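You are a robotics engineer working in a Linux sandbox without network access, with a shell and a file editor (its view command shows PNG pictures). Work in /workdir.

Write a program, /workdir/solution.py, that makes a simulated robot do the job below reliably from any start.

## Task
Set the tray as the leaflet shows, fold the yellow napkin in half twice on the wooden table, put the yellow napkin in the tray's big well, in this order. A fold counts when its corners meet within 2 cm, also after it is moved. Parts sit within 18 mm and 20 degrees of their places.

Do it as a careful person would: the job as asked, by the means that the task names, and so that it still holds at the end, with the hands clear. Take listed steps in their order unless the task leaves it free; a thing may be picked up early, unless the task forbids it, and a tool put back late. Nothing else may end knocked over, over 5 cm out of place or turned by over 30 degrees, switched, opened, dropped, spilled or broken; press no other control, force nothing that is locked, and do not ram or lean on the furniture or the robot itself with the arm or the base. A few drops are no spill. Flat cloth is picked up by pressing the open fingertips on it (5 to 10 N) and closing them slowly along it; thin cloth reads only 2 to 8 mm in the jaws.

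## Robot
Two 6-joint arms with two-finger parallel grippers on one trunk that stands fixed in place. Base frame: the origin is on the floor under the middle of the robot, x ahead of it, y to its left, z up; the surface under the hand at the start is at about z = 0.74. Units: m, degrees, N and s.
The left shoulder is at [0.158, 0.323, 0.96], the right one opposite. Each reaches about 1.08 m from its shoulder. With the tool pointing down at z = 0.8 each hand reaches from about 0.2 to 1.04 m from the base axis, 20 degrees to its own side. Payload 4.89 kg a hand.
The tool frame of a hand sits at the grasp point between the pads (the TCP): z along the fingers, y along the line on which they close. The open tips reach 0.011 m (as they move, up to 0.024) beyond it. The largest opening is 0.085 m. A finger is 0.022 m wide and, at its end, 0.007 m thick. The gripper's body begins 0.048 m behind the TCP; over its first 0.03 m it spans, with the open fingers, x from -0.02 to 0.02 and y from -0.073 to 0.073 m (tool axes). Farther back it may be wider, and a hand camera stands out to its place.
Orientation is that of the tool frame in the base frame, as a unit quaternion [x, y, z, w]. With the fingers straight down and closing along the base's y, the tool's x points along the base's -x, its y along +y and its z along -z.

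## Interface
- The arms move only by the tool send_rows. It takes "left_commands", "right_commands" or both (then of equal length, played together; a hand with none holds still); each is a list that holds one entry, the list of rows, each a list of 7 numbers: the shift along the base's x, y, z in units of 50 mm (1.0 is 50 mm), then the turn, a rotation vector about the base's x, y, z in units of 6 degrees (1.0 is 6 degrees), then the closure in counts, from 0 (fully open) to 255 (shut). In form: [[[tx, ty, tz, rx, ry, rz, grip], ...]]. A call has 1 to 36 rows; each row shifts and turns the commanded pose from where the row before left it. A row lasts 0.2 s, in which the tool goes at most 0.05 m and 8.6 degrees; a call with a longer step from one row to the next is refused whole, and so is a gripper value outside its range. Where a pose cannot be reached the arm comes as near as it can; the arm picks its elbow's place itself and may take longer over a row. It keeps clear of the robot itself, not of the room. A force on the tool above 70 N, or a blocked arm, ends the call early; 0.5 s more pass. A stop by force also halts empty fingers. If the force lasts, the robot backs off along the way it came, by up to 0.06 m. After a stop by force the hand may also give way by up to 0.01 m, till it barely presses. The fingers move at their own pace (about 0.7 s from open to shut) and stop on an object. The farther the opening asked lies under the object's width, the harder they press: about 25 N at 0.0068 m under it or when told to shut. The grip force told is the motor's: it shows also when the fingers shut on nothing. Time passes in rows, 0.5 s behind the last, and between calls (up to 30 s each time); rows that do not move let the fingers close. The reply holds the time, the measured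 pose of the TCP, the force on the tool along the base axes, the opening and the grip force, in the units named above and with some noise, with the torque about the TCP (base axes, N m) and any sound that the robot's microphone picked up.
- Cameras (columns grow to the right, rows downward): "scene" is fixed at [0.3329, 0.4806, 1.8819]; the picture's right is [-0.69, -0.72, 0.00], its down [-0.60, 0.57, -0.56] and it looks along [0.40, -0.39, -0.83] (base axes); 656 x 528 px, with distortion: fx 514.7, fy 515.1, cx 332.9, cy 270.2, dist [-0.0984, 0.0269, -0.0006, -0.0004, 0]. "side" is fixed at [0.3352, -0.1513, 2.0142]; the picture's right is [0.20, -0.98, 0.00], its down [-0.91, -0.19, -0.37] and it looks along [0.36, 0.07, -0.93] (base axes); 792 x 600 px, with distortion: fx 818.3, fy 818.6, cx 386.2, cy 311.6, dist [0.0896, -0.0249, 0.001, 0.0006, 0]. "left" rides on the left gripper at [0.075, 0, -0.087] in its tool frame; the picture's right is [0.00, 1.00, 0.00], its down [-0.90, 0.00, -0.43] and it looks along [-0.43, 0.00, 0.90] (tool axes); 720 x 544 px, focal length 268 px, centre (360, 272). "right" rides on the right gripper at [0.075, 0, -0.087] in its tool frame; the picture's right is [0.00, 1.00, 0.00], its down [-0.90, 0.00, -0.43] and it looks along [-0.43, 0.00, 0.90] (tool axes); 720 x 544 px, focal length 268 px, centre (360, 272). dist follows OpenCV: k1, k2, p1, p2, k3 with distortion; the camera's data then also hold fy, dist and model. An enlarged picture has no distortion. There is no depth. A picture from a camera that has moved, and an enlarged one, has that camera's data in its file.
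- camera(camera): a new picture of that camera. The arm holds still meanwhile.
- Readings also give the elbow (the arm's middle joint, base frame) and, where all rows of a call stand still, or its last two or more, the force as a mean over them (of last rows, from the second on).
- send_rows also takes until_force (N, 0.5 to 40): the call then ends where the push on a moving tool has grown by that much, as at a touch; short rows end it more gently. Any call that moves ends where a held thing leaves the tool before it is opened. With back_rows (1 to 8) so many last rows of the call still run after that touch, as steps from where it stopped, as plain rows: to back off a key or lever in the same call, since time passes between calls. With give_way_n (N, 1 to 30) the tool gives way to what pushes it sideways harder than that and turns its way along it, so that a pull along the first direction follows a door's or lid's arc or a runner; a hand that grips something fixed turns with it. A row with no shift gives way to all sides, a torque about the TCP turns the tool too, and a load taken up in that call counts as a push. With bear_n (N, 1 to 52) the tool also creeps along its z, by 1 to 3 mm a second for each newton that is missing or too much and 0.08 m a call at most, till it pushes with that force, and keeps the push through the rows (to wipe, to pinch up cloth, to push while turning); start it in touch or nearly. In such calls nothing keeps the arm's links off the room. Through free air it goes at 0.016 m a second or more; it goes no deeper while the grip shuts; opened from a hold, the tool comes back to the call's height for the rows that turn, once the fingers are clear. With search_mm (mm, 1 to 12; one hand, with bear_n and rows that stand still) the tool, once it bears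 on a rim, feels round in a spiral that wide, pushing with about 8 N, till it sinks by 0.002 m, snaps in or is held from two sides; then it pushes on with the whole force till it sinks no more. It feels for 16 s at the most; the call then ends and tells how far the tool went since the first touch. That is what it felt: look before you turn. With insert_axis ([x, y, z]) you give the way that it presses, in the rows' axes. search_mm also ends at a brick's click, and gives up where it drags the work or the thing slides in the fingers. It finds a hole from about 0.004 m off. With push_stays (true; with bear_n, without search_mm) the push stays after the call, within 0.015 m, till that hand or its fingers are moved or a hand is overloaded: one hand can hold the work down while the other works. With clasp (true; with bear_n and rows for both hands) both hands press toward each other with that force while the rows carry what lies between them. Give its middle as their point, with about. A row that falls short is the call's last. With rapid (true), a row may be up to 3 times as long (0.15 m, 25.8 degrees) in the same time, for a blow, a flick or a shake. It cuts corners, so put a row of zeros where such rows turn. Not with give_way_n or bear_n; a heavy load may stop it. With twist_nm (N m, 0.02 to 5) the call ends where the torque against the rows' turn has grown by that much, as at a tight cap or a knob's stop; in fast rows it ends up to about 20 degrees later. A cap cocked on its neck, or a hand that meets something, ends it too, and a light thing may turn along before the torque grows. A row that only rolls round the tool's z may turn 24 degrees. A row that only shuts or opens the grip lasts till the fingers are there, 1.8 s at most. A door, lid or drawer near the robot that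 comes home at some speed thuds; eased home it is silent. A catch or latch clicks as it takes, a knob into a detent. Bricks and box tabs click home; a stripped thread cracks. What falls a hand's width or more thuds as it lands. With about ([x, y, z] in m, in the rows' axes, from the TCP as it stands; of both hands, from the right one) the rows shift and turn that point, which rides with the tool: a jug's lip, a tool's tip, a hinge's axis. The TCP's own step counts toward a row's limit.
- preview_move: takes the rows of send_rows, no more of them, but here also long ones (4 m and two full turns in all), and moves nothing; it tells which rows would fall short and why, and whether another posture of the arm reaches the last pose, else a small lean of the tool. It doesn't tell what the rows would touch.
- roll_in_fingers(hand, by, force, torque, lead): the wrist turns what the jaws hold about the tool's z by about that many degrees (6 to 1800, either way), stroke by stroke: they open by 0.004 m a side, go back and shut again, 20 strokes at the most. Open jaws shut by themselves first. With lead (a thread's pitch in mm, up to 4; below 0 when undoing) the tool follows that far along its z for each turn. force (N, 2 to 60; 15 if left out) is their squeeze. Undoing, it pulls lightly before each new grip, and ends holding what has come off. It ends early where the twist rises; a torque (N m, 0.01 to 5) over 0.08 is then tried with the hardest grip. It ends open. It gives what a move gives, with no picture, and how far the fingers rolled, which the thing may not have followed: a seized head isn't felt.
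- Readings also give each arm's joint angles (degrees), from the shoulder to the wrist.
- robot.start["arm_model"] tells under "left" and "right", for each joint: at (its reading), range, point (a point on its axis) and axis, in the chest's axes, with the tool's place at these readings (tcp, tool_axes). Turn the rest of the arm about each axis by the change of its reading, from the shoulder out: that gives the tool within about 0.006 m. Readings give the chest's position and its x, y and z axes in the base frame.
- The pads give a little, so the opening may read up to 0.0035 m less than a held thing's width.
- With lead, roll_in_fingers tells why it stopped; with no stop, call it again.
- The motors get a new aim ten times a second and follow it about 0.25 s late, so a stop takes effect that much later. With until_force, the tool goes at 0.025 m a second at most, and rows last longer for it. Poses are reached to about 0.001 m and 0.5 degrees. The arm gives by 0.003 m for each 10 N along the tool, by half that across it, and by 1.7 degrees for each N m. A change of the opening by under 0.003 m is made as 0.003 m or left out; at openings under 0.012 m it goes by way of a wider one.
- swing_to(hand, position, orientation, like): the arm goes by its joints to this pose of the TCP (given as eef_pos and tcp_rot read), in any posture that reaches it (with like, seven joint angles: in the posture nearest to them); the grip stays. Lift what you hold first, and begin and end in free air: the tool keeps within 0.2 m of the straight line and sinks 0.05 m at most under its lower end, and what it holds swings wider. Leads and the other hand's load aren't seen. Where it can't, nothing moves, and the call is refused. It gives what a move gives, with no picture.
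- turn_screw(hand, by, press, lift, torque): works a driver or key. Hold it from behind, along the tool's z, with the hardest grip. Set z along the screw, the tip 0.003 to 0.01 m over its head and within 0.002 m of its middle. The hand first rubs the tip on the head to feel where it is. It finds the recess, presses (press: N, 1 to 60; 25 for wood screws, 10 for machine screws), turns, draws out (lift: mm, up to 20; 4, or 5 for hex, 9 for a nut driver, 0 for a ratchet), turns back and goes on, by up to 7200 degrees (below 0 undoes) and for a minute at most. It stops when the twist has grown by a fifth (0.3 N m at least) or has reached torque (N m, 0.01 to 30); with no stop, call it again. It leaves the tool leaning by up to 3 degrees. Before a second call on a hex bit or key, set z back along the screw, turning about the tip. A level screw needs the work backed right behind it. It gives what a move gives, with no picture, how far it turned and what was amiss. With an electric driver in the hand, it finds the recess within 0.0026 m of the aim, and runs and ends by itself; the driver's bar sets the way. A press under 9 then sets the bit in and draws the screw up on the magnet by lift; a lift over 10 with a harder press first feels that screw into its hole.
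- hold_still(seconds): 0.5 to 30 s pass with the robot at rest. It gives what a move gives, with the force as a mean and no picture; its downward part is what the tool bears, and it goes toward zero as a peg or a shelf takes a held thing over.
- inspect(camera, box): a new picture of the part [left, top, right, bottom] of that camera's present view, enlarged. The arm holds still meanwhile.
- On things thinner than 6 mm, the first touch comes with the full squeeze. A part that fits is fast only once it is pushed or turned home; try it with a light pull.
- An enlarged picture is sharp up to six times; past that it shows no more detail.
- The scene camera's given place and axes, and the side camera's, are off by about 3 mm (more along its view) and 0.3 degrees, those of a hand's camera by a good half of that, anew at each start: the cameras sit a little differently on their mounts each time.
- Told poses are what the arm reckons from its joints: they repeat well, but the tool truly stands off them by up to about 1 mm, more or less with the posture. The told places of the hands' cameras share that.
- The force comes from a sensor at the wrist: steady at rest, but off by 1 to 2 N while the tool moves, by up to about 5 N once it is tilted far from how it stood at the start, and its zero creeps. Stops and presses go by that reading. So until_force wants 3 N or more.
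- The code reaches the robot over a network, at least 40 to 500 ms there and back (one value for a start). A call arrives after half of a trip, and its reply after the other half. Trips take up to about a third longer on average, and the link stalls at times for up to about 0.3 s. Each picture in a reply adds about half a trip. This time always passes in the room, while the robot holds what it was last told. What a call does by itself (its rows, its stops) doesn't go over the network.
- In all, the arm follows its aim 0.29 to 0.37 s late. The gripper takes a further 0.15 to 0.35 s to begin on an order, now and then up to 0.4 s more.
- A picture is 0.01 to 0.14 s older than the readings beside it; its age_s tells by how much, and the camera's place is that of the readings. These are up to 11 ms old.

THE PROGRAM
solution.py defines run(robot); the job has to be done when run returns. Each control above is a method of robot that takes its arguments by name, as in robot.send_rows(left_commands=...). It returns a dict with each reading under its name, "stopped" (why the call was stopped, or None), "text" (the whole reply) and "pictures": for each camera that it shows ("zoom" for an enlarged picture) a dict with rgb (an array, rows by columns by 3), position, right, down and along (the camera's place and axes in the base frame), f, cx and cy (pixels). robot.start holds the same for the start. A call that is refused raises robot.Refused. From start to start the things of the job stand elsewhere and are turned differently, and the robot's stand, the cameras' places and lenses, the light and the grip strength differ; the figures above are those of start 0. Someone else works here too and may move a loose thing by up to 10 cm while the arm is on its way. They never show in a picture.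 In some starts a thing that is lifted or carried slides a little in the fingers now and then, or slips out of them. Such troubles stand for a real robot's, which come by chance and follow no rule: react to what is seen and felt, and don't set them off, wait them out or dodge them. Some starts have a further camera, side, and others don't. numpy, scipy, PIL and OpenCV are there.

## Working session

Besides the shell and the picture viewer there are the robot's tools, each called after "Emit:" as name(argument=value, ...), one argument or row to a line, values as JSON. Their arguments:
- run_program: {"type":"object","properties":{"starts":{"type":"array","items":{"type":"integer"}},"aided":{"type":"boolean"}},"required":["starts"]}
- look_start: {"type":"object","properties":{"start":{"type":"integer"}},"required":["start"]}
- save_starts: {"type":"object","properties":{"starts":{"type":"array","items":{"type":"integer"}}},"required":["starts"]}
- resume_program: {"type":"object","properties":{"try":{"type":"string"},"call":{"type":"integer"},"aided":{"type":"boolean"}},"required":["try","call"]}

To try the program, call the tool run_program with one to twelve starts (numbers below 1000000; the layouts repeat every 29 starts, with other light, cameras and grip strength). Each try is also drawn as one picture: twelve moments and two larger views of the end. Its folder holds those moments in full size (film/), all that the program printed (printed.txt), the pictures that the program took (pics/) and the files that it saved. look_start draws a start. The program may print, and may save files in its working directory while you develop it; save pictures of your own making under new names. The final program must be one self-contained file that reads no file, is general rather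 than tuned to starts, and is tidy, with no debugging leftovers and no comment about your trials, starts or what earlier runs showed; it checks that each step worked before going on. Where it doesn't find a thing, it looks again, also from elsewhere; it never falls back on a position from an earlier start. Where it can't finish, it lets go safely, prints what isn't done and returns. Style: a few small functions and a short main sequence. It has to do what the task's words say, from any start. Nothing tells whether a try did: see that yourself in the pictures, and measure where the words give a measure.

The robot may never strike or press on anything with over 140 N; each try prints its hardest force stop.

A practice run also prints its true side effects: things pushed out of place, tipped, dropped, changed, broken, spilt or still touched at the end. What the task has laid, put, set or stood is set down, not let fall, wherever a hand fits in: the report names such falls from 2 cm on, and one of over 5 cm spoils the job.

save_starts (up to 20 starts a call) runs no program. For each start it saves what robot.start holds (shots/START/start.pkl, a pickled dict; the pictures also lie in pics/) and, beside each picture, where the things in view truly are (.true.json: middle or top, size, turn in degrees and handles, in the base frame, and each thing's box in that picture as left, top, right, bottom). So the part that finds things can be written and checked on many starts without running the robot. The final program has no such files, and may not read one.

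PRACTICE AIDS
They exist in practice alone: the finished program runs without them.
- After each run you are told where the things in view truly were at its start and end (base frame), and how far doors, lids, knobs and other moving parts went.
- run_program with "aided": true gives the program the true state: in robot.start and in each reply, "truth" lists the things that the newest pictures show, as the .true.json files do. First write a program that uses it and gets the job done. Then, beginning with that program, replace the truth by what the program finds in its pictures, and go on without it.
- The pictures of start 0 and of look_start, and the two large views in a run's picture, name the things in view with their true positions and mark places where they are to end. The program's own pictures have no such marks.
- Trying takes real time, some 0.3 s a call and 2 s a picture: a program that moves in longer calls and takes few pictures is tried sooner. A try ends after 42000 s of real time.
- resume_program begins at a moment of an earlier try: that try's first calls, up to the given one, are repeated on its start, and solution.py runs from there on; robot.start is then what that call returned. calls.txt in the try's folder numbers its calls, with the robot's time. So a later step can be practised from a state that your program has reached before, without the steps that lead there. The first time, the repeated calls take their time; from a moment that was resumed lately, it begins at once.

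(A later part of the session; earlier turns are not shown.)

```bash
cd /workdir; cat src/3_room.py src/4_tray.py
```

```text
# ---------------------------------------------------------------- the table and what is on it

class Room:
    """What is known of the table and its things, and the ways of the hands between them."""

    def __init__(self, robot):
        self.arms = Arms(robot)
        self.tray = self.table = self.leaflet = self.napkin = None
        self.places, self.feet, self.set_down = {}, {}, set()
        self.heap = np.zeros((0, 2))

    def spots(self, step, margin=0.0):
        """A grid over the table top."""
        local = grid(np.array([0.2875, 0.0]), 0.585, step)
        return from_frame(self.table, local[(abs(local - [0.2875, 0.0]) < np.array([0.2875, 0.585]) - margin).all(1)])

    def ground(self, xy):
        return FLOOR_Z if (abs(to_frame(self.tray, xy)) < [0.18, 0.11]).all() else TABLE_Z

    def discs(self, but=None):
        """The parts as upright discs: x, y, radius and top."""
        discs = [[9.0, 9.0, 0.0, 0.0]]
        for name, place in self.places.items():
            steps = np.arange(-0.04, 0.1, 0.015) if name == "spoon" else [0.0]
            discs += [[*from_frame(place, [step, 0]), PARTS[name].radius, self.feet[name] + PARTS[name].height]
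                      for step in steps if name != but]
        return np.array(discs)

    def from_leaflet(self, points):
        ahead, left = to_frame(self.leaflet, points).T
        return np.hypot(np.maximum(0.59 * (points[:, 2] - TABLE_Z) - 0.81 * ahead, 0), np.maximum(abs(left) - 0.21, 0))

    def from_heap(self, points):
        return norm(points[:, None, :2] - self.heap).min(1, initial=1.0) - 0.012

    def free_round(self, points, but=None):
        """How far the bare table reaches round each point."""
        discs = self.discs(but)
        return np.min([(norm(points[:, None] - discs[:, :2]) - discs[:, 2]).min(1), self.from_heap(points),
                       self.from_leaflet(lifted(points, TABLE_Z)), (abs(to_frame(self.tray, points)) - [0.18, 0.11]).max(1),
                       0.02 + (np.array([0.2875, 0.585]) - abs(to_frame(self.table, points) - [0.2875, 0])).min(1)], 0)

    def clearance(self, pose, width, discs):
        centres, radii = hand_balls(pose, width)
        gaps = np.hypot(np.maximum(norm(centres[:, None, :2] - discs[:, :2]) - discs[:, 2], 0),
                        np.maximum(centres[:, None, 2] - discs[:, 3], 0))
        return (np.minimum(gaps.min(1), self.from_leaflet(centres)) - radii).min()

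    def travel(self, hand, goal, opening=None, speed=0.2):
        """Takes a hand to a pose over the things on the table and in front of the leaflet."""
        arms, start = self.arms, self.arms.pose(hand)
        height = max(min(start[2], goal[2]), TABLE_Z + 0.125)
        way = [shifted(pose, max(0.0, height - pose[2])) for pose in (start, goal)]
        if self.leaflet is not None and norm(start[:2] - goal[:2]) > 0.15:
            front = to_frame(self.table, from_frame(self.leaflet, [[0, 0.21], [0, -0.21]]))[:, 0].min() - 0.05
            way[1:1] = [shifted(pose, 0, -max(0.0, to_frame(self.table, pose)[0] - front) * unit(self.table[2])) for pose in way]
        way = [pose for pose, after in zip(way, [*way[1:], goal]) if norm(pose - after) > 0.002] + [goal]
        arms.go({hand: way}, speed, opening)

    def make_way(self, hand):
        """Parks the other hand: the left one near its shoulder, the right one over the tray."""
        other = HANDS[hand == "left"]
        if other == "left":
            park = np.array([*(self.arms.base["left"] + [0.4, 0.05, 0.08]), 0, 0, 0])
        else:
            park = np.array([*from_frame(self.tray, [-0.15, -0.02]), TABLE_Z + 0.3, self.tray[2], 0, 0])
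        if norm(self.arms.pose(other)[:3] - park[:3]) > 0.02:
            self.travel(other, park, OPEN)

    def nearer_hand(self, xy):
        return min(HANDS, key=lambda hand: norm(xy - self.arms.base[hand][:2]))

    def look(self, xy, height, hand=None, yaw=None):
        """A view of xy, from the nearer hand unless one is named."""
        hand = hand or self.nearer_hand(xy)
        self.make_way(hand)
        self.travel(hand, self.arms.view_pose(hand, xy, height, yaw), OPEN)
        return self.arms.view(hand)

    def find_tray(self):
        """Finds the tray, and which way round it stands."""
        for camera in ("right", "scene", "left", "right", "scene"):
            place, score = TRAY.find([self.arms.view(camera)], grid(self.arms.base["right"] + [0.5, 0, 0], 0.7, 0.015), FLOOR_Z)
            if score < TRAY.good:
                continue
            view = self.look(place[:2], 0.4, "right")
            place, score = TRAY.find([view], grid(place, 0.15, 0.01), FLOOR_Z)
            if score > 0.8:
                matches = [MATS.refine([view], place + [0, 0, half], FLOOR_Z)[1] for half in (0, 180)]
                if max(matches) > MATS.good:
                    self.tray = place + [0, 0, 180 * np.argmax(matches)]
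                    return view
        raise Trouble("the tray was not found")

    def survey(self):
        """Finds the tray, the table, the leaflet, the napkin and the parts."""
        views = [self.find_tray()]
        for aim in ((-0.09, 0.33), (-0.04, 0.66), (-0.15, 0.15), (0.05, 0.45)):
            views.append(self.look(from_frame(self.tray, aim), 0.42, yaw=self.tray[2]))
            if len(views) < 3:
                continue
            yaws = self.tray[2] + np.arange(-20, 21, 4)
            table, sure = TABLE.find(views, from_frame(self.tray, grid(np.array([-0.25, 0.3]), 0.21, 0.015)), yaws=yaws[3:-3])
            leaflet, surer = LEAFLET.find(views, from_frame(self.tray, grid(np.array([0.2, 0.35]), 0.3, 0.015)), yaws=yaws)
            if sure > TABLE.good and surer > LEAFLET.good:
                self.table, self.leaflet = table, leaflet
                self.spot_heap(views[1])
                self.spot_parts(views, PARTS)
                return
        raise Trouble("the table or the leaflet was not found")

    def spot_heap(self, view):
        """Notes where the crumpled napkin lies."""
        points = self.spots(0.004)
        points = points[view.at("checks", lifted(points, TABLE_Z + 0.005)) > 0.5]
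        points = points[self.from_leaflet(lifted(points, TABLE_Z)) > 0]
        self.napkin = np.median(points, 0) if len(points) else from_frame(self.table, [0.15, 0])
        if len(points):
            points = points[norm(points - self.napkin) < 0.18]
            self.heap = np.unique(np.round(points / 0.015), axis=0) * 0.015

    def spot_parts(self, views, names, reach=None):
        """Notes the named parts that stand on the table in these views, or near their last places; returns their names."""
        found = []
        for name in (name for name in PARTS if name in names):
            shape, matches = PARTS[name].shape, []
            points = self.spots(0.005) if reach is None else grid(self.places[name], reach, 0.004)
            points = points[self.from_leaflet(lifted(points, TABLE_Z)) > 0]
            for view in views:
                clear = np.ones(len(points), bool)
                if name in ("saucer", "rest") and "glass" in self.places:
                    clear = norm(points - view.cast(self.places["glass"][:2], 0.055)) > 0.03
                place, score = shape.find([view], points[clear])
                if score > shape.good:
                    matches.append((score - norm(place[:2] - view.place[:2]), tuple(place)))
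            if matches:
                self.places[name] = np.array(max(matches)[1])
                self.feet[name] = self.ground(self.places[name])
                found.append(name)
        return found

    def seek(self, name, last=None):
        """Looks for a part round its last place and then all over the table; a second, closer look has to confirm it."""
        aims = [] if last is None else [last[:2]]
        aims += [from_frame(self.table, aim) for aim in ((0.15, 0.3), (0.4, 0.4), (0.2, 0), (0.12, 0.5), (0.25, -0.3), (0.3, 0.2))]
        for aim in aims:
            if self.spot_parts([self.look(aim, 0.36)], [name]):
                if self.spot_parts([self.look(self.places[name][:2], 0.24)], [name], 0.02):
                    return
                del self.places[name]
        raise Trouble(f"the {name} was not found")


# ---------------------------------------------------------------- setting the tray

# The leaflet's steps in order: the part, what it stands on, its place on that, and the height of its foot over the tray's floor.
SETTING = {
    "saucer": ("tray", (0.13, 0.05, 0), 0.0),
    "glass": ("saucer", (0, 0, 0), 0.004),
    "pot": ("tray", (0.13, -0.05, 0), 0.0),
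    "rest": ("tray", (0.067, 0, 90), 0.0),
    "lid": ("pot", (0, 0, 0), 0.029),
    "spoon": ("rest", (0, 0.01, -90), 0.009),
}
HOVER = 0.1


@dataclass
class Grip:
    """How a hand holds a part: its yaw against the part's, and its lean ahead and aside."""
    name: str
    hand: str
    turn: float
    pitch: float
    roll: float

    def pose(self, place, foot):
        part, yaw = PARTS[self.name], place[2] + self.turn
        return tip_pose(from_frame(place, [part.ahead, 0]), foot + part.tips, yaw,
                        self.pitch * unit(yaw) + self.roll * unit(yaw + 90), part.width)


def aim_for(room, name):
    """The place and foot height that the leaflet gives a part."""
    support, (ahead, left, turn), rise = SETTING[name]
    origin = room.tray if support == "tray" else np.array([*room.places[support][:2], room.tray[2]])
    return np.array([*from_frame(origin, [ahead, left]), origin[2] + turn]), FLOOR_Z + rise


def strain(room, grip, place, foot, discs):
    """How awkward this grip is at this place; infinite where the hand cannot get there."""
    pose = grip.pose(place, foot)
    wrist = pose[:3] - 0.242 * rotation(pose).apply([0, 0, 1])
    if not room.arms.reaches(grip.hand, shifted(pose, 0.025)) or to_frame(room.tray, wrist)[1] < -0.09:
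        return np.inf
    opening = PARTS[grip.name].opening
    gap = room.clearance(pose, opening, discs)
    cloth = room.from_heap(from_frame(pose[[0, 1, 3]], [[0, opening / 2], [0, -opening / 2]])).min()
    twist = abs(wrap(pose[3] - room.arms.outward(grip.hand, pose)))
    tight = np.inf if gap < -0.006 else 2500 * max(0.0, 0.012 - gap) + 30 * ramp(cloth, 0.02, 0.0)
    return grip.pitch + 4 * abs(grip.roll) + 0.05 * twist + tight


def grips(room, name, hand, place, foot, leans):
    """The hand's possible grips of a part with their strains, the easiest first."""
    discs = room.discs(but=name)
    options = [Grip(name, hand, turn, *lean) for turn, lean in product(PARTS[name].turns, leans)]
    strains = [strain(room, grip, place, foot, discs) for grip in options]
    return [(strains[k], options[k]) for k in np.argsort(strains) if strains[k] < np.inf]


def easiest_way(room, grip, aim, foot, period):
    """Of the aim's turns by the period, the one at which the grip is easiest, with its strain."""
    discs = room.discs(but=grip.name)
    discs = discs[norm(discs[:, :2] - aim[:2]) > 0.02] if foot > TABLE_Z else discs
    aims = [aim + [0, 0, turn] for turn in range(0, 360, period)]
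    return min(((strain(room, grip, place, foot, discs), place) for place in aims), key=lambda way: way[0])


def direct_plan(room, name, place, foot):
    """The right hand's easiest way to take a part from this place to the tray: strain, grip and aim."""
    aim, aim_foot = aim_for(room, name)
    plans = [(np.inf, None, None)]
    for pitch in (0, 10, 20):
        for cost, grip in grips(room, name, "right", place, foot, [(pitch, 0)])[:2]:
            more, turned = easiest_way(room, grip, aim, aim_foot, PARTS[name].shape.period or 15)
            plans.append((cost + more, grip, turned))
    return min(plans, key=lambda plan: plan[0])


def relay_plan(room, name):
    """A grip and a free spot of the table, for a part that cannot go to the tray in one move."""
    leans = list(product((0, 10, 20, 26, 32), (0, 4, -4) if name in ("saucer", "rest") else (0, 8, -8, 16, -16)))
    options = [option for hand in HANDS for option in grips(room, name, hand, room.places[name], room.feet[name], leans)[:2]]
    spots = room.spots(0.02, 0.05)
    free = room.free_round(spots) - (0.06 if name == "spoon" else 0.03)
    for _, grip in sorted(options, key=lambda option: option[0]):
        far = np.max([norm(spots - room.arms.base[hand][:2]) for hand in (grip.hand, "right")], 0)
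        plans = []
        for k in [k for k in np.argsort(np.maximum(far, 0.88) - np.minimum(free, 0.05)) if free[k] > 0.008][:12]:
            for turn in (0, 180) if PARTS[name].shape.period else (0,):
                spot = np.array([*spots[k], room.arms.outward("right", spots[k]) + PARTS[name].turns[0] + turn])
                cost, spot = easiest_way(room, grip, spot, TABLE_Z, PARTS[name].shape.period or 15)
                if cost < np.inf and (name != "spoon" or room.free_round(from_frame(spot, [[0.085, 0]]))[0] > 0.025):
                    plans.append((cost + direct_plan(room, name, spot, TABLE_Z)[0], tuple(spot)))
            if plans and min(plans)[0] < 60:
                break
        if plans and min(plans)[0] < np.inf:
            return grip, np.array(min(plans)[1])
    return None, None


def draw_nearer(room, name):
    """Presses a fingertip on a flat part that no grip can reach, and slides it toward the robot."""
    arms, place, discs, ways = room.arms, room.places[name], room.discs(but=name), []
    for hand, lean, yaw, swerve in product(HANDS, (0, 20, 30, 38, 46), range(0, 360, 30), (0, 30, -30)):
        out = arms.outward(hand, place)
        pose = tip_pose(place[:2], TABLE_Z + PARTS[name].height, out + yaw, lean * unit(out), 0.0)
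        if arms.reaches(hand, shifted(pose, 0.01)) and hand_balls(pose, 0.0)[0][4, 2] > TABLE_Z + 0.05:
            track = -np.outer((0.0, 0.03, 0.06, 0.09), unit(out + swerve))
            gap = min(room.clearance(shifted(pose, 0, step), 0.0, discs) for step in track)
            free = room.free_round(place[:2] + track[1:], but=name).min() - PARTS[name].radius
            ways.append((min(gap, 0.015) + min(free, 0.015) - 0.0001 * (lean + abs(swerve)), gap, hand, pose, track[-1]))
    _, gap, hand, pose, shift = max(ways, key=lambda way: way[0], default=(0, -1, 0, 0, 0))
    if gap < -0.006 or name not in ("saucer", "rest", "spoon") or room.feet[name] > TABLE_Z:
        raise Trouble(f"no hand can take the {name}")
    room.make_way(hand)
    room.travel(hand, shifted(pose, HOVER), 0.0)
    arms.go({hand: [shifted(pose, 0.05), shifted(pose, 0.008)]}, 0.1)
    arms.move({hand: [shifted(pose, -0.012)]}, 0.02, until_force=4)
    arms.move({hand: [shifted(arms.pose(hand), 0, shift)]}, 0.04)
    arms.go({hand: [shifted(arms.pose(hand), HOVER)]}, 0.12)
    room.seek(name, room.places.pop(name) + [*shift, 0])


def sighted(room, view, name, place, foot):
    """The part's exact place if the view shows it at about this one, else None."""
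    shape = PARTS[name].shape
    match, score = shape.refine([view], shape.refine([view], place, foot)[0], foot)
    return match if score > 0.4 * shape.good else None


def pick(room, grip):
    """Closes in on a part, looking again at each height; tells whether it is held."""
    arms, hand, name, part = room.arms, grip.hand, grip.name, PARTS[grip.name]
    planned, foot = room.places[name], room.feet[name]
    room.make_way(hand)
    room.travel(hand, shifted(grip.pose(planned, foot), HOVER), part.opening)
    for rise in (part.height - part.tips + 0.012, 0.0, None):
        view = arms.view(hand)
        place = sighted(room, view, name, room.places[name], foot)
        if place is None or norm(place[:2] - room.places[name][:2]) > (0.015 if rise else 0.01):
            break
        if rise is None:
            arms.jaws([hand], 0.0)
            if abs(arms.width(hand) - part.width) < 0.005:
                return True
            arms.jaws([hand], part.opening)
            break
        room.places[name] = place
        pose = shifted(grip.pose(place, foot), rise)
        arms.move({hand: [pose]}, 0.12) if rise else arms.move({hand: [pose]}, 0.025, until_force=5)
        if norm(arms.pose(hand)[:3] - pose[:3]) > 0.005:
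            break
    arms.go({hand: [shifted(arms.pose(hand), 0.02), shifted(grip.pose(planned, foot), HOVER)]}, 0.12)
    relocate(room, name, hand)
    return False


def relocate(room, name, hand):
    """Finds a part again that is not where it was thought to be."""
    view = room.arms.view(hand)
    place = sighted(room, view, name, room.places[name], room.feet[name])
    if place is not None:
        room.places[name] = place
    elif not room.spot_parts([view], [name], 0.14):
        room.seek(name, room.places.pop(name))


def follow_tray(room, view):
    """Takes note if the tray, with what is on it, stands elsewhere than was thought."""
    place, score = TRAY.find([view], grid(room.tray, 0.15, 0.015), FLOOR_Z, room.tray[2] + np.arange(-30, 31, 6))
    if score > max(0.8, TRAY.score([view], room.tray[None], FLOOR_Z, TRAY.blur)[0] + 0.3):
        for name in (name for name in room.places if room.feet[name] > TABLE_Z):
            old = room.places[name]
            room.places[name] = np.array([*from_frame(place, to_frame(room.tray, old)), old[2] + place[2] - room.tray[2]])
        room.tray = place


def seat(arms, hand, pose, recessed):
    """Lowers the held part till it touches; where it lands on a rim, feels round for the recess."""
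    for step in [(0, 0), (1, 0), (-1, 0), (0, 1), (0, -1), (2, 0), (-2, 0), (1, 1), (-1, -1), (1, -1), (-1, 1), (0, 0)]:
        aim = shifted(pose, 0, 0.003 * np.array(step) @ unit(pose[3] + np.array([0, 90])))
        arms.move({hand: [shifted(aim, 0.011)]}, 0.06)
        arms.move({hand: [shifted(aim, -0.008)]}, 0.012, until_force=3.5)
        if not recessed or arms.pose(hand)[2] < pose[2] + 0.002:
            return
        arms.move({hand: [shifted(aim, 0.011)]}, 0.06)


def carry(room, grip, aim, foot):
    """Takes the held part to the aim and sets it down by touch."""
    arms, hand, name, part = room.arms, grip.hand, grip.name, PARTS[grip.name]
    start = arms.pose(hand)
    high = start[2] - grip.pose(room.places[name], room.feet[name])[2]
    room.set_down.discard(name)
    try:
        arms.go({hand: [shifted(start, 0.03), shifted(start, HOVER)]}, 0.12)
        room.travel(hand, shifted(grip.pose(aim, foot), HOVER), speed=0.16)
        view, pose = arms.view(hand), grip.pose(aim, foot)
        offset = arms.pose(hand) - pose
        held = sighted(room, view, name, aim + [*offset[:2], 0], foot + offset[2] - high)
        slide = 0.0 if held is None else (held[:2] - aim[:2] - offset[:2]) @ unit(pose[3])
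        if foot > TABLE_Z:
            before = aim_for(room, name)[0]
            follow_tray(room, view)
            aim = aim + aim_for(room, name)[0] - before
        pose = shifted(grip.pose(aim, foot), high, -slide * unit(pose[3]))
        arms.go({hand: [shifted(pose, 0.06), shifted(pose, 0.02)]}, 0.12)
    except Trouble:
        if abs(arms.width(hand) - part.width) < 0.005:
            raise
    if abs(arms.width(hand) - part.width) < 0.005:
        seat(arms, hand, pose, foot > FLOOR_Z)
        room.places[name], room.feet[name] = aim, foot
        room.set_down.add(name)
        arms.jaws([hand], min(part.opening, part.width + 0.016))
        arms.go({hand: [shifted(arms.pose(hand), 0.04), shifted(pose, HOVER)]}, 0.15)
    else:
        room.places[name][:2], room.feet[name] = arms.pose(hand)[:2], room.ground(arms.pose(hand))
        arms.go({hand: [shifted(arms.pose(hand), max(0.0, start[2] + HOVER - arms.pose(hand)[2]))]}, 0.12, part.opening)
    relocate(room, name, hand)


def in_place(room, name):
    if name not in room.set_down or room.feet[name] == TABLE_Z:
        return False
    miss, period = room.places[name] - aim_for(room, name)[0], PARTS[name].shape.period
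    return norm(miss[:2]) < 0.009 and (not period or abs(wrap(miss[2], period)) < 10)


def set_part(room, name):
    """Brings a part to its place on the tray, by way of a spot on the table if it must."""
    for _ in range(8):
        if name not in room.places:
            room.seek(name)
        if in_place(room, name):
            return
        cost, grip, aim = direct_plan(room, name, room.places[name], room.feet[name])
        foot = aim_for(room, name)[1]
        if cost > 75:
            (grip, aim), foot = relay_plan(room, name), TABLE_Z
        if grip is None:
            draw_nearer(room, name)
        elif pick(room, grip):
            carry(room, grip, aim, foot)
    if not in_place(room, name):
        raise Trouble(f"the {name} would not stay in its place")
```

```bash
cd /workdir; cat src/5_napkin.py; cat dev/m2.py dev/wrap.py
```

```text
# ---------------------------------------------------------------- folding the napkin
# To take an edge flat, the hands slide it a little over the table's edge and close on its faces.

SIDE = 0.312
OVERHANG = 0.022
INSET = 0.019
WELL = -0.072
SIDES = {"left": 1, "right": -1}


class Cloth(View):
    """A view redrawn as a map of the table top, in which the napkin's checks are joined to one patch."""
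    STEP, ORIGIN = 0.002, np.array([-0.06, -0.585])

    def __init__(self, room, view):
        def disc(size):
            return cv2.getStructuringElement(cv2.MORPH_ELLIPSE, (size, size))

        self.place, self.focal, self.table = view.place, view.focal, room.table
        cells = np.moveaxis(np.mgrid[:320, :586], 0, -1) * self.STEP + self.ORIGIN
        points = lifted(from_frame(room.table, cells), TABLE_Z + 0.002)
        free = (cells[..., 0] > 0.003) & (room.from_leaflet(points.reshape(-1, 3)).reshape(cells.shape[:2]) > 0.005)
        seen = view.at("seen", points)
        checks = cv2.morphologyEx(np.uint8((view.at("checks", points) * seen > 0.5) & free), cv2.MORPH_OPEN, disc(3))
        patch = np.uint8((view.at("cloth", points) * seen > 0.5) & free) & cv2.dilate(checks, disc(29)) | checks
        patch = cv2.morphologyEx(cv2.medianBlur(patch, 3), cv2.MORPH_OPEN, np.ones((3, 3)))
        patch = cv2.morphologyEx(patch, cv2.MORPH_CLOSE, disc(19))
        self.maps = {"seen": seen, "cloth": np.float32(patch)}
        rims = cv2.findContours(cv2.morphologyEx(patch, cv2.MORPH_OPEN, disc(7)), cv2.RETR_EXTERNAL, cv2.CHAIN_APPROX_NONE)[0]
        rim = max(rims, key=cv2.contourArea, default=np.zeros((0, 1, 2), int))
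        self.rim = points[rim[:, 0, 1], rim[:, 0, 0], :2]

    def at(self, colour, points):
        cells = (to_frame(self.table, points) - self.ORIGIN) / self.STEP
        return map_coordinates(self.maps[colour], np.moveaxis(cells, -1, 0), order=1)

    def widened(self, margin):
        return self.rim + margin * (self.rim - self.rim.mean(0)) / norm(self.rim - self.rim.mean(0))[:, None]

    def lies_still(self, later):
        """Whether the napkin's rim fits a later view here about as well as anywhere near."""
        shifts = grid(np.zeros(2), 0.1, 0.01)
        inner, outer = (self.widened(margin)[::4] + shifts[:, None] for margin in (-0.01, 0.01))
        seen = later.at("seen", inner) * later.at("seen", outer)
        fits = ((later.at("cloth", inner) - later.at("cloth", outer)) * seen).sum(1) / (seen.sum(1) + 10)
        return fits[norm(shifts) < 0.012].max() > max(0.2, fits.max() - 0.15)

    def corners(self):
        """The right-angled corners with their scores; the cloth lies between a corner's yaw and its left."""
        places = np.concatenate([lifted(self.rim[::2], yaw) for yaw in range(0, 360, 10)])
        scores, found = CORNER.score([self], places, TABLE_Z, CORNER.blur), []
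        while scores.max() > 0.5:
            found.append(CORNER.refine([self], places[scores.argmax()]))
            scores[norm(places[:, :2] - places[scores.argmax(), :2]) < 0.04] = 0
        return [(place, score) for place, score in found if score > CORNER.good]


def look_at_napkin(room, height):
    """A view that shows the whole napkin."""
    for aim in (room.napkin, *(from_frame(room.table, spot) for spot in ((0.15, 0.1), (0.15, 0.4), (0.15, -0.25)))):
        for _ in range(4):
            cloth = Cloth(room, room.look(aim, height, yaw=room.table[2]))
            if len(cloth.rim) < 130:
                break
            low, high = np.percentile(to_frame(room.table, cloth.rim), [0, 100], axis=0)
            room.napkin = from_frame(room.table, (low + high) / 2)
            if (cloth.at("seen", cloth.widened(0.012)) < 0.5).sum() < 3:
                return cloth
            height = min(height + 0.08, 0.44)
            aim = room.napkin - max(0.0, (high[0] - low[0]) / 2 - 0.3 * height) * unit(room.table[2])
    raise Trouble("the napkin was not found")


def packet(rim, yaw):
    """The box round a folded napkin: its place, turned about like yaw, and its size ahead and to the left."""
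    turn = cv2.minAreaRect(rim.astype(np.float32))[2]
    frame = np.array([0.0, 0.0, yaw + wrap(turn - yaw, 90)])
    low, high = np.percentile(to_frame(frame, rim), [2, 98], axis=0)
    return np.array([*from_frame(frame, (low + high) / 2), frame[2]]), high - low


def near_edge(views, edge, length, reach):
    """The true place and length of the napkin's edge that lies about here; None if a corner of it does not show."""
    ends = []
    for view, side in zip(views, SIDES.values()):
        points = grid(from_frame(edge, [0, side * length / 2]), reach, 0.004)
        place, score = CORNER.find([view], points, yaws=edge[2] - 45 - 45 * side + np.arange(-20, 21, 10))
        if score < CORNER.good:
            return None
        ends.append(place[:2])
    turn = wrap(bearing(ends[1] - ends[0]) + 90 - edge[2])
    if abs(turn) < 12 and abs(norm(ends[1] - ends[0]) - length) < 0.025:
        return np.array([*np.mean(ends, 0), edge[2] + turn]), norm(ends[1] - ends[0])
    return None


def fingertips(arms, hand, place, point):
    """The pose with the shut fingertips on the table at this point of a place, leaning as far as the arm needs it."""
    xy = from_frame(place, point)
    for lean in range(0, 37, 2):
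        pose = tip_pose(xy, TABLE_Z, place[2], lean * unit(arms.outward(hand, xy)), 0.0)
        if arms.reaches(hand, pose):
            break
    return pose


def drag(arms, presses, places):
    """Draws the pressing fingertips along as the frame of their points goes through the places."""
    places = np.concatenate([np.linspace(a, b, 7)[1:] for a, b in zip(places, places[1:])])
    ways = {hand: [fingertips(arms, hand, place, point) for place in places] for hand, point in presses.items()}
    arms.move({hand: [shifted(pose, arms.pose(hand)[2] - way[0][2]) for pose in way] for hand, way in ways.items()}, 0.07, bear_n=5)


def slide(room, cloth, presses, places):
    """Presses on the cloth at points given in a frame of its own, and takes that frame through the places."""
    arms = room.arms
    poses = {hand: fingertips(arms, hand, places[0], point) for hand, point in presses.items()}
    approach(room, {hand: shifted(pose, 0.08) for hand, pose in poses.items()}, 0.0)
    if not all(cloth.lies_still(Cloth(room, arms.view(hand))) for hand in poses):
        raise Trouble("the napkin has moved")
    arms.go({hand: [shifted(pose, 0.016)] for hand, pose in poses.items()}, 0.12)
    for hand, pose in poses.items():
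        arms.move({hand: [shifted(pose, -0.005)]}, 0.02, until_force=4)
    drag(arms, presses, places)
    room.napkin = from_frame(places[-1], to_frame(places[0], room.napkin))


def rise(arms, hands):
    arms.go({hand: [shifted(arms.pose(hand), 0.02), shifted(arms.pose(hand), HOVER)] for hand in hands}, 0.12)


def overhang(room, bench, cloth, presses, places, length, reach):
    """Slides an edge of the napkin up to the table's, measures it and draws it this far over; returns the bench there and its length."""
    arms, short = room.arms, moved(bench, 0.025)
    slide(room, cloth, presses, [*places, short])
    eyes = [min(presses, key=lambda hand: norm(presses[hand] - np.array([0, side * length / 2]))) for side in SIDES.values()]
    views = {hand: Cloth(room, arms.view(hand)) for hand in sorted(set(eyes))}
    found = near_edge([views[hand] for hand in eyes], short, length, 0.03)
    if not found and norm(places[0][:2] - short[:2]) > 0.03:
        raise Trouble("the napkin's edge did not come along straight")
    edge, length = found or (short, length)
    bench, slack = moved(bench, 0, to_frame(bench, edge)[1]), SIDE - length if length > 0.7 * SIDE else 0.0
    presses = {hand: to_frame(edge, from_frame(short, point)) + [0, SIDES[hand] * slack / 2] for hand, point in presses.items()}
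    drag(arms, presses, [edge, moved(bench, -reach)])
    rise(arms, presses)
    return bench, length + slack


def approach(room, poses, opening):
    """Brings one hand, or both in turn, to these poses."""
    order = sorted(poses, key=lambda hand: norm(room.arms.pose(hand)[:3] - poses[hand][:3]))
    room.make_way(order[0])
    for hand in order:
        room.travel(hand, poses[hand], opening)


def elbow_room(room, hand, points, reach):
    """How far these points lie inside the part of the table where the hand can work."""
    ahead, left = to_frame(room.table, points).T
    return np.min([reach - norm(points - room.arms.base[hand][:2]), ahead - 0.015, 0.56 - ahead, 0.56 - left,
                   room.from_leaflet(lifted(points, TABLE_Z)) - 0.04, to_frame(room.tray, points)[:, 1] - 0.14], 0)


def slide_plan(room, rim, found):
    """The hand, corner and goal of the slide that spreads the napkin and brings two of its corners into reach."""
    plans = []
    for (corner, score), hand in product(found, HANDS):
        start, tail = corner[:2] + 0.03 * unit(corner[2] + 45), rim[norm(rim - corner[:2]).argmax()]
        goals = room.spots(0.015, 0.03)
        goals = goals[norm(goals - tail) > max(1.36 * SIDE, norm(start - tail) + 0.01)]
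        half = (goals - tail) / norm(goals - tail)[:, None] * SIDE / np.sqrt(2)
        square = [goals - 0.865 * half + side for side in (half, half @ [[0, 1], [-1, 0]], -half, half @ [[0, -1], [1, 0]])]
        pairs = [np.min([elbow_room(room, "left", left, 0.93), elbow_room(room, "right", right, 0.925),
                         (left - right) @ unit(room.table[2] + 90) - 0.12], 0) for left, right in zip(square, square[1:] + square[:1])]
        track = np.min([elbow_room(room, hand, start + share * (goals - start), 0.99) for share in np.linspace(0, 1, 6)], 0)
        worth = np.minimum(np.max(pairs, 0), 0.04) + 0.3 * score - 0.1 * norm(goals - start) + np.minimum(track, 0.01)
        worth[(track < -0.005) | (to_frame(room.table, goals - half)[:, 0] < 0.17)] = -np.inf
        if len(goals):
            plans.append((worth.max(), hand, start, goals[worth.argmax()]))
    worth, *plan = max(plans, key=lambda plan: plan[0], default=[-np.inf])
    if worth == -np.inf:
        raise Trouble("no corner of the napkin can be pulled")
    return plan


def end_presses(length):
    return {hand: (0.034, side * (length / 2 - 0.027)) for hand, side in SIDES.items()}


def free_edge(room, found):
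    """The middle, looking into the cloth, and the length of a whole edge that lies straight and in reach; else None."""
    edges = []
    for (left, first), (right, second) in product(found, found):
        along, length = bearing(right[:2] - left[:2]), norm(right[:2] - left[:2])
        edge = np.array([*(left[:2] + right[:2]) / 2, room.table[2] + wrap(along + 90 - room.table[2])])
        if (min(first, second) > 0.8 and -0.025 < length - SIDE < 0.016 and abs(edge[2] - room.table[2]) < 75
                and max(abs(wrap(left[2] - along)), abs(wrap(right[2] - 90 - along))) < 14
                and all(elbow_room(room, hand, from_frame(edge, [point]), 1.0) > -0.01 for hand, point in end_presses(length).items())):
            edges.append((first + second - 5 * abs(length - SIDE), edge, length))
    return max(edges, key=lambda edge: edge[0])[1:] if edges else None


def workplace(room):
    """The point of the table's near edge at which neither arm is cramped or overstretched."""
    def awkward(place):
        near = [norm(from_frame(place, [-0.26, 0.14 * side]) - room.arms.base[hand][:2]) for hand, side in SIDES.items()]
        far = [norm(from_frame(place, [0.2, 0.06 * side]) - room.arms.base[hand][:2]) for hand, side in SIDES.items()]
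        return max(far) - 2 * min(*near, 0.43)

    place = min((moved(room.table, 0, left) for left in np.arange(0.02, 0.3, 0.01)), key=awkward)
    for height in (0.22, 0.3):
        edge, score = EDGE.refine([room.look(from_frame(place, [0.06, 0]), height, yaw=place[2])], place)
        if score > EDGE.good:
            return moved(edge, 0, to_frame(edge, place)[1])
    raise Trouble("the table's edge was not found")


@dataclass
class Hold:
    """A hand's hold on the napkin's near edge: how far to the left, and how far its fingers point inward."""
    hand: str
    left: float
    splay: float

    def pose(self, frame, ahead, height, lean, width=0.0):
        """The pose that leans ahead and has the inner edge of the lower fingertip at this point of the frame."""
        side = SIDES[self.hand]
        turn = Rotation.from_euler("xyz", [-self.splay * side, -lean, frame[2]], degrees=True) * rotation([0, 0, 0, -90 * side, 0, 0])
        tip = turn.apply([0, -side * width / 2, tip_length(width)])
        return pose_of([*from_frame(frame, [ahead, self.left]), TABLE_Z + height] - tip, turn)


def draw(arms, holds, frame, way, speed, width=0.0, **options):
    """Takes the holds along a way of (ahead, height, least lean), leaning farther where an arm needs it."""
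    def pose(hold, ahead, height, least):
        poses = [hold.pose(frame, ahead, height, lean, width) for lean in range(least, max(least, 60) + 1, 5)]
        return next((pose for pose in poses if arms.reaches(hold.hand, pose)), poses[-1])

    stopped = arms.move({hold.hand: [pose(hold, *point) for point in way] for hold in holds}, speed, width, **options)
    if stopped and not options:
        raise Trouble(stopped)


def scoop(room, bench, holds):
    """Lifts the overhanging edge on the lower fingers and closes on it."""
    arms, width, lean = room.arms, 0.056, 74
    approach(room, {hold.hand: hold.pose(bench, -0.02, 0.1, 0, width) for hold in holds}, width)
    gap = 0.004 + 0.011 * np.sin(np.radians(holds[0].splay))
    draw(arms, holds, bench, [(-0.06, 0.04, lean), (-0.045, -0.03, lean), (-0.015, -0.03, lean)], 0.12, width)
    draw(arms, holds, bench, [(-gap, -0.03, lean)], 0.02, width, until_force=5)
    draw(arms, holds, bench, [(-gap, -0.02, lean), (-gap - 0.004, -0.01, lean), (-gap - 0.006, -0.001, lean), (-gap, 0.001, lean)], 0.03, width)
    steps = np.linspace(width, 0, 9)
    arms.send({hold.hand: [((hold.pose(bench, 0, 0, lean, b) - hold.pose(bench, 0, 0, lean, a))[:3], np.zeros(3), max(0.0, b - 0.012))
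                           for a, b in zip(steps, [*steps[1:], 0.0])] for hold in holds})
    if not all(0.0007 < arms.width(hold.hand) < 0.012 for hold in holds):
        raise Trouble("the napkin's edge was not caught")


def lay_down(arms, holds, frame, ahead, height, lean):
    """Sets the held edge down, lifts the upper fingers and draws the lower ones out from under it."""
    draw(arms, holds, frame, [(ahead + 0.04, height + 0.025, lean), (ahead + 0.01, height + 0.003, lean), (ahead, height, lean)], 0.08)
    draw(arms, holds, frame, [(ahead, height, lean)] * 3, 0.1, 0.02)
    draw(arms, holds, frame, [(ahead - 0.035, height, lean)], 0.05, 0.02)
    draw(arms, holds, frame, [(ahead - 0.05, height + 0.03, lean), (ahead - 0.05, 0.13, 0)], 0.15, 0.02)


def fold(room, bench, length):
    """Lets the napkin hang, lays its lower half on the table and the held corners back on the other two."""
    arms, doubled = room.arms, length < 0.7 * SIDE
    holds = [Hold(hand, side * (length / 2 - INSET), 12 if doubled else 0) for hand, side in SIDES.items()]
    scoop(room, bench, holds)
    draw(arms, holds, bench, [(0.01, 0.04, 70)], 0.15)
    for _ in range(3):
        draw(arms, holds, bench, [(0.08, 0.2, 20), (0.05, 0.32, 10), (0.012, 0.32, 10)], 0.15)
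        draw(arms, holds, bench, [(0.047, 0.285, 10), (0.112, 0.255, 15), (0.187, 0.2, 20),
                                  (0.217, 0.13, 25), (0.212, 0.08, 25), (0.162, 0.06, 25)], 0.12)
        found = near_edge([Cloth(room, arms.view(hand)) for hand in SIDES], moved(bench, 0.04), length, 0.04)
        if found:
            break
    edge, lower = found or (moved(bench, 0.03), length)
    if doubled:
        edge = moved(edge, 0, (length - lower) / 2)
    lay_down(arms, holds, edge, OVERHANG, 0.016 if doubled else 0.011, 55)
    room.napkin = from_frame(edge, [SIDE / 4, 0])


def halve(room, bench, cloth):
    """Folds the napkin once; while no edge of it lies free, spreads it by a corner instead."""
    found = cloth.corners()
    free = free_edge(room, found)
    if free:
        edge, length = free
        fold(room, *overhang(room, bench, cloth, end_presses(length), [edge], length, OVERHANG))
    else:
        hand, start, goal = slide_plan(room, cloth.rim, found)
        slide(room, cloth, {hand: (0, 0)}, lifted(np.array([start, goal]), room.arms.outward(hand, start)))
        rise(room.arms, [hand])
        room.napkin = goal + 0.2 * unit(bearing(cloth.rim.mean(0) - goal))


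def quarter(room, bench, cloth):
    """Turns the halved napkin's left end toward the table's edge and folds it again."""
    place, size = packet(cloth.rim, bench[2])
    if size[0] > size[1]:
        place, size = place + [0, 0, 90], size[::-1]
    pivot = from_frame(bench, [0.025 + size[1] / 2, 0])
    middles = [place, *(np.array([*pivot, yaw]) for yaw in np.linspace(place[2], bench[2] + 90, 7)[:-1])]
    ends = [moved(middle, 0, size[1] / 2, -90) for middle in middles]
    fold(room, *overhang(room, bench, cloth, {"left": (0.045, 0), "right": (size[1] - 0.055, 0)}, ends, size[0], OVERHANG))


def lay_in_well(room, bench, cloth):
    """Lifts the folded napkin by its four corners and lays it out along the diagonal of the big well."""
    arms, (place, size) = room.arms, packet(cloth.rim, bench[2])
    follow_tray(room, room.look(room.tray[:2], 0.36, "right"))
    bench, length = overhang(room, bench, cloth, {"right": (0.05, 0)}, [moved(place, -size[0] / 2)], size[1], 0.028)
    hold = Hold("right", 0.026 - length / 2, 20)
    scoop(room, bench, [hold])
    draw(arms, [hold], bench, [(0.01, 0.04, 70), (0.05, 0.12, 40)], 0.12)
    hold.splay -= 45
    draw(arms, [hold], bench, [(0.08, 0.23, 0)], 0.12)
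    hold.left, well = 0.0, moved(room.tray, WELL, 0, -45)
    draw(arms, [hold], well, [(0.1, 0.23, 0)], 0.15)
    draw(arms, [hold], well, [(0.11, 0.18, 0), (0.07, 0.137, 15)], 0.1)
    lay_down(arms, [hold], well, -0.072, 0.02, 40)
    room.napkin = well[:2]


def draw_in(room, cloth, brink):
    """Slides a napkin that hangs over the table's edge at these points back onto the table."""
    low, high = np.percentile(to_frame(room.table, brink)[:, 1], [0, 100])
    edge = moved(room.table, 0, (low + high) / 2)
    presses = end_presses(high - low) if high - low > 0.25 else {room.nearer_hand(edge[:2]): (0.035, 0)}
    slide(room, cloth, presses, [edge, moved(edge, 0.06)])
    rise(room.arms, presses)


def folds_in(room, rim):
    """How often the napkin is folded in half, by its shape."""
    size = packet(rim, room.tray[2])[1]
    if cv2.contourArea(rim.astype(np.float32)) < 0.86 * size.prod() or abs(min(size) - SIDE / 2) > 0.025:
        return 0
    return 2 if abs(max(size) - SIDE / 2) < 0.03 else int(abs(max(size) - SIDE) < 0.03)


def let_go(room):
    """Sets down over the table whatever the hands still hold, opens them and lifts them clear."""
    arms = room.arms
    holding = [hand for hand in HANDS if arms.opening[hand] == 0 and arms.width(hand) > 0.0007]
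    aloft = {hand: arms.pose(hand) for hand in holding if arms.pose(hand)[2] > TABLE_Z + 0.05}
    for hand, pose in aloft.items():
        pose = shifted(pose, 0, (0.16 - to_frame(room.table, pose)[0]) * unit(room.table[2]))
        aloft[hand] = [pose, shifted(pose, TABLE_Z + 0.04 - pose[2])]
    if aloft:
        arms.move(aloft, 0.025, until_force=8)
    if holding:
        arms.jaws(holding, 0.03)
    for hand in HANDS:
        pose = arms.pose(hand)
        if pose[2] < TABLE_Z + HOVER:
            back = pose + [*(-0.04 * rotation(pose).apply([0, 0, 1])), 0, 0, 0]
            arms.move({hand: [back, [*back[:2], TABLE_Z + 0.15, back[3], 0, 0]]}, 0.1)


def fold_and_lay(room):
    """Folds the napkin twice and lays it in the well, looking after each step at what is left to do."""
    bench, tried = workplace(room), 0
    for _ in range(18):
        cloth = look_at_napkin(room, 0.24 if tried > 1 else 0.34)
        folds, brink = folds_in(room, cloth.rim), cloth.rim[to_frame(room.table, cloth.rim)[:, 0] < 0.005]
        if tried > 2 and room.ground(room.napkin) > TABLE_Z:
            if folds == 2 and norm(room.napkin - from_frame(room.tray, [WELL, 0])) < 0.035:
                return
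            raise Trouble("the napkin does not lie neatly in the well")
        folds = folds if folds <= tried else 0
        try:
            if len(brink) > 10:
                draw_in(room, cloth, brink)
            else:
                tried = max(tried, folds + 1)
                (halve, quarter, lay_in_well)[folds](room, bench, cloth)
        except Trouble as trouble:
            print("Trying again:", trouble)
            let_go(room)
    raise Trouble("the napkin could not be " + ("folded", "folded a second time", "laid in the well")[folds])

def run(robot):
    room = Room(robot)
    try:
        if robot.start['time_s'] > 1:
            MATS.good = -1; ft = Room.find_tray
            def ft2(self):
                v = ft(self); self.tray[2] = wrap(self.tray[2], 180); return v
            Room.find_tray = ft2; Room.spot_parts = lambda *a: []
        room.survey()
        if robot.start['time_s'] < 1:
            for name in SETTING:
                set_part(room, name)
        fold_and_lay(room)
    except Trouble as trouble:
        print("Not done:", trouble); SPY.say('TROUBLE', trouble)


import pickle, time, traceback, sys
NAMES = dict(saucer='small saucer', glass='small pudding glass', pot='crumb pot', rest='spoon rest', lid='crumb pot lid', spoon='red sundae spoon')
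class Spy:
    def __init__(s, robot):
        s.r, s.start, s.Refused, s.log, s.T, s.n, s.t = robot, robot.start, robot.Refused, [], {}, 0, 0
        s.f = open('trace.txt', 'w'); s.take(robot.start)
    def take(s, r):
        for t in r.get('truth', []): s.T[t['name']] = t
    def say(s, *a): print(f'[{s.n} {s.t}]', *a, file=s.f, flush=True)
    def send_rows(s, **k):
        s.n += 1; r = s.r.send_rows(**k); s.t = r['time_s']
        if r['stopped'] and 'as much as was asked' not in r['stopped']: s.say('STOP', r['stopped'])
        for l in r['text'].split('\n'):
            if 'out of reach' in l or 'sound' in l or 'heard' in l: s.say(l)
        return r
    def camera(s, camera):
        s.n += 1; r = s.r.camera(camera=camera); s.take(r); p = dict(r['pictures'][camera])
        p['rgb'] = cv2.imencode('.jpg', p['rgb'], [cv2.IMWRITE_JPEG_QUALITY, 97, cv2.IMWRITE_JPEG_SAMPLING_FACTOR, cv2.IMWRITE_JPEG_SAMPLING_FACTOR_444])[1]
        f = sys._getframe(1); tags = []
        while f and len(tags) < 5: tags.append(f.f_code.co_name); f = f.f_back
        s.log.append(dict(n=s.n, cam=camera, pic=p, truth=r.get('truth'), tag='<'.join(tags[1:])))
        return r
    def __getattr__(s, k): s.n += 1; return getattr(s.r, k)
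def terr(name, place):
    t = SPY.T.get(NAMES[name])
    if t is None or place is None: return 'none'
    c = np.array(t['centre'][:2]) - (.028 * unit(t['yaw']) if name == 'spoon' else 0); per = PARTS[name].shape.period
    return f"err {norm(c - place[:2]) * 1000:.1f}" + (f"/{wrap(t['yaw'] - place[2], per):.0f}" if per else '') + f" foot {t['foot_top_z'][0]} tilt {t['tilt']}"
def traced(f, fmt):
    def g(*a, **k):
        r = f(*a, **k); SPY.say(f.__name__, fmt(r, *a)); return r
    return g
sighted = traced(sighted, lambda r, room, view, name, place, foot: f"{name} {terr(name, r)} shift {0 if r is None else norm(r[:2] - place[:2]) * 1000:.1f} score {PARTS[name].shape.refine([view], place if r is None else r, foot)[1]:.2f} foot {foot:.3f}")
pick = traced(pick, lambda r, room, grip: f"{grip} {r} width {room.arms.width(grip.hand)}")
carry = traced(carry, lambda r, room, grip, aim, foot: f"{grip.name} to {aim.round(3).tolist()} {foot} true {SPY.T.get(NAMES[grip.name], {}).get('centre')} tilt {SPY.T.get(NAMES[grip.name], {}).get('tilt')}")
direct_plan0 = direct_plan
relay_plan = traced(relay_plan, lambda r, room, name: f"{r}")
Room.survey = traced(Room.survey, lambda r, room: f"tray {room.tray.round(3)} table {to_frame(room.tray, room.table).round(3)} {room.table[2] - room.tray[2]:.1f} leaflet {to_frame(room.tray, room.leaflet).round(3)} " + ' '.join(n + ' ' + terr(n, p).split(' foot')[0] for n, p in room.places.items()))
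draw_nearer = traced(draw_nearer, lambda r, room, name: f'{name} {room.places[name].round(3)}')
Room.seek = traced(Room.seek, lambda r, room, name, *a: name)
job = run; AIDED = [False]
def run(robot):
    global SPY
    AIDED[0] = 'truth' in robot.start
    SPY = Spy(robot); t0 = time.time()
    try: job(SPY)
    except Exception: SPY.say(traceback.format_exc()); print('CRASH', traceback.format_exc()[-300:])
    finally: SPY.say('real', round(time.time() - t0)); pickle.dump(SPY.log, open('log.pkl', 'wb'))
seat = traced(seat, lambda r, arms, hand, pose, rec: f"{((arms.pose(hand) - pose)[:3] * 1000).round(1)}")
def ntruth(room=None):
    t = next((t for k, t in SPY.T.items() if 'napkin' in k and 'own_corners' in t), None)
    if t is None: return ''
    C = np.array(t['own_corners']); d = lambda i, j: round(norm(C[i] - C[j]) * 1000)
    return f"C {(np.c_[to_frame(ROOM[0].table, C), C[:, 2] - .74] * 1000).round().astype(int).tolist()} 03:{d(0,3)} 12:{d(1,2)} 01:{d(0,1)} 32:{d(3,2)} 02:{d(0,2)} 13:{d(1,3)} top {t['top_z']}"
ROOM = []
_ri = Room.__init__
def _init(self, robot): _ri(self, robot); ROOM.append(self)
Room.__init__ = _init
tf = lambda p: [*(to_frame(ROOM[0].table, p) * 1000).round().astype(int).tolist(), round(wrap(p[2] - ROOM[0].table[2]))]
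def short():
    t = next((t for k, t in SPY.T.items() if 'napkin' in k and 'own_corners' in t), None)
    if t is None: return ''
    C = np.array(t['own_corners']); return str((np.c_[to_frame(ROOM[0].table, C), C[:, 2] - .74] * 1000).round().astype(int).tolist())
if 'look_at_napkin' in globals():
    look_at_napkin = traced(look_at_napkin, lambda r, room, *a: f'{folds_in(room, r.rim)} {tf(packet(r.rim, room.tray[2])[0])} {(packet(r.rim, room.tray[2])[1] * 1000).round().astype(int).tolist()} {cv2.contourArea(r.rim.astype(np.float32)) / packet(r.rim, room.tray[2])[1].prod():.2f} ' + ntruth())
    Cloth.corners = traced(Cloth.corners, lambda r, *a: ' '.join(f'{tf(p)}:{s:.2f}' for p, s in r))
    def dbg(room, hand, tag=''):
        v = room.arms.view(hand); SPY.say(tag, short(), [round(room.arms.width(h) * 1000, 1) for h in HANDS]); return v
    slide = traced(slide, lambda r, room, rim, presses, places: f'{"".join(h[0] for h in presses)} {tf(places[0])} {tf(places[-1])}')
    workplace = traced(workplace, lambda r, room: f'{tf(r)}')
    near_edge = traced(near_edge, lambda r, *a: (f'{tf(r[0])} {r[1] * 1000:.0f} ' if r else 'NONE ') + short())
    scoop = traced(scoop, lambda r, room, bench, holds: dbg(room, holds[-1].hand, 'held') if AIDED[0] else 0)
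    _lg = let_go
    def let_go(room): SPY.say('RETRY', sys.exc_info()[1], [round(room.arms.width(h) * 1000, 1) for h in HANDS], short()); _lg(room)
```

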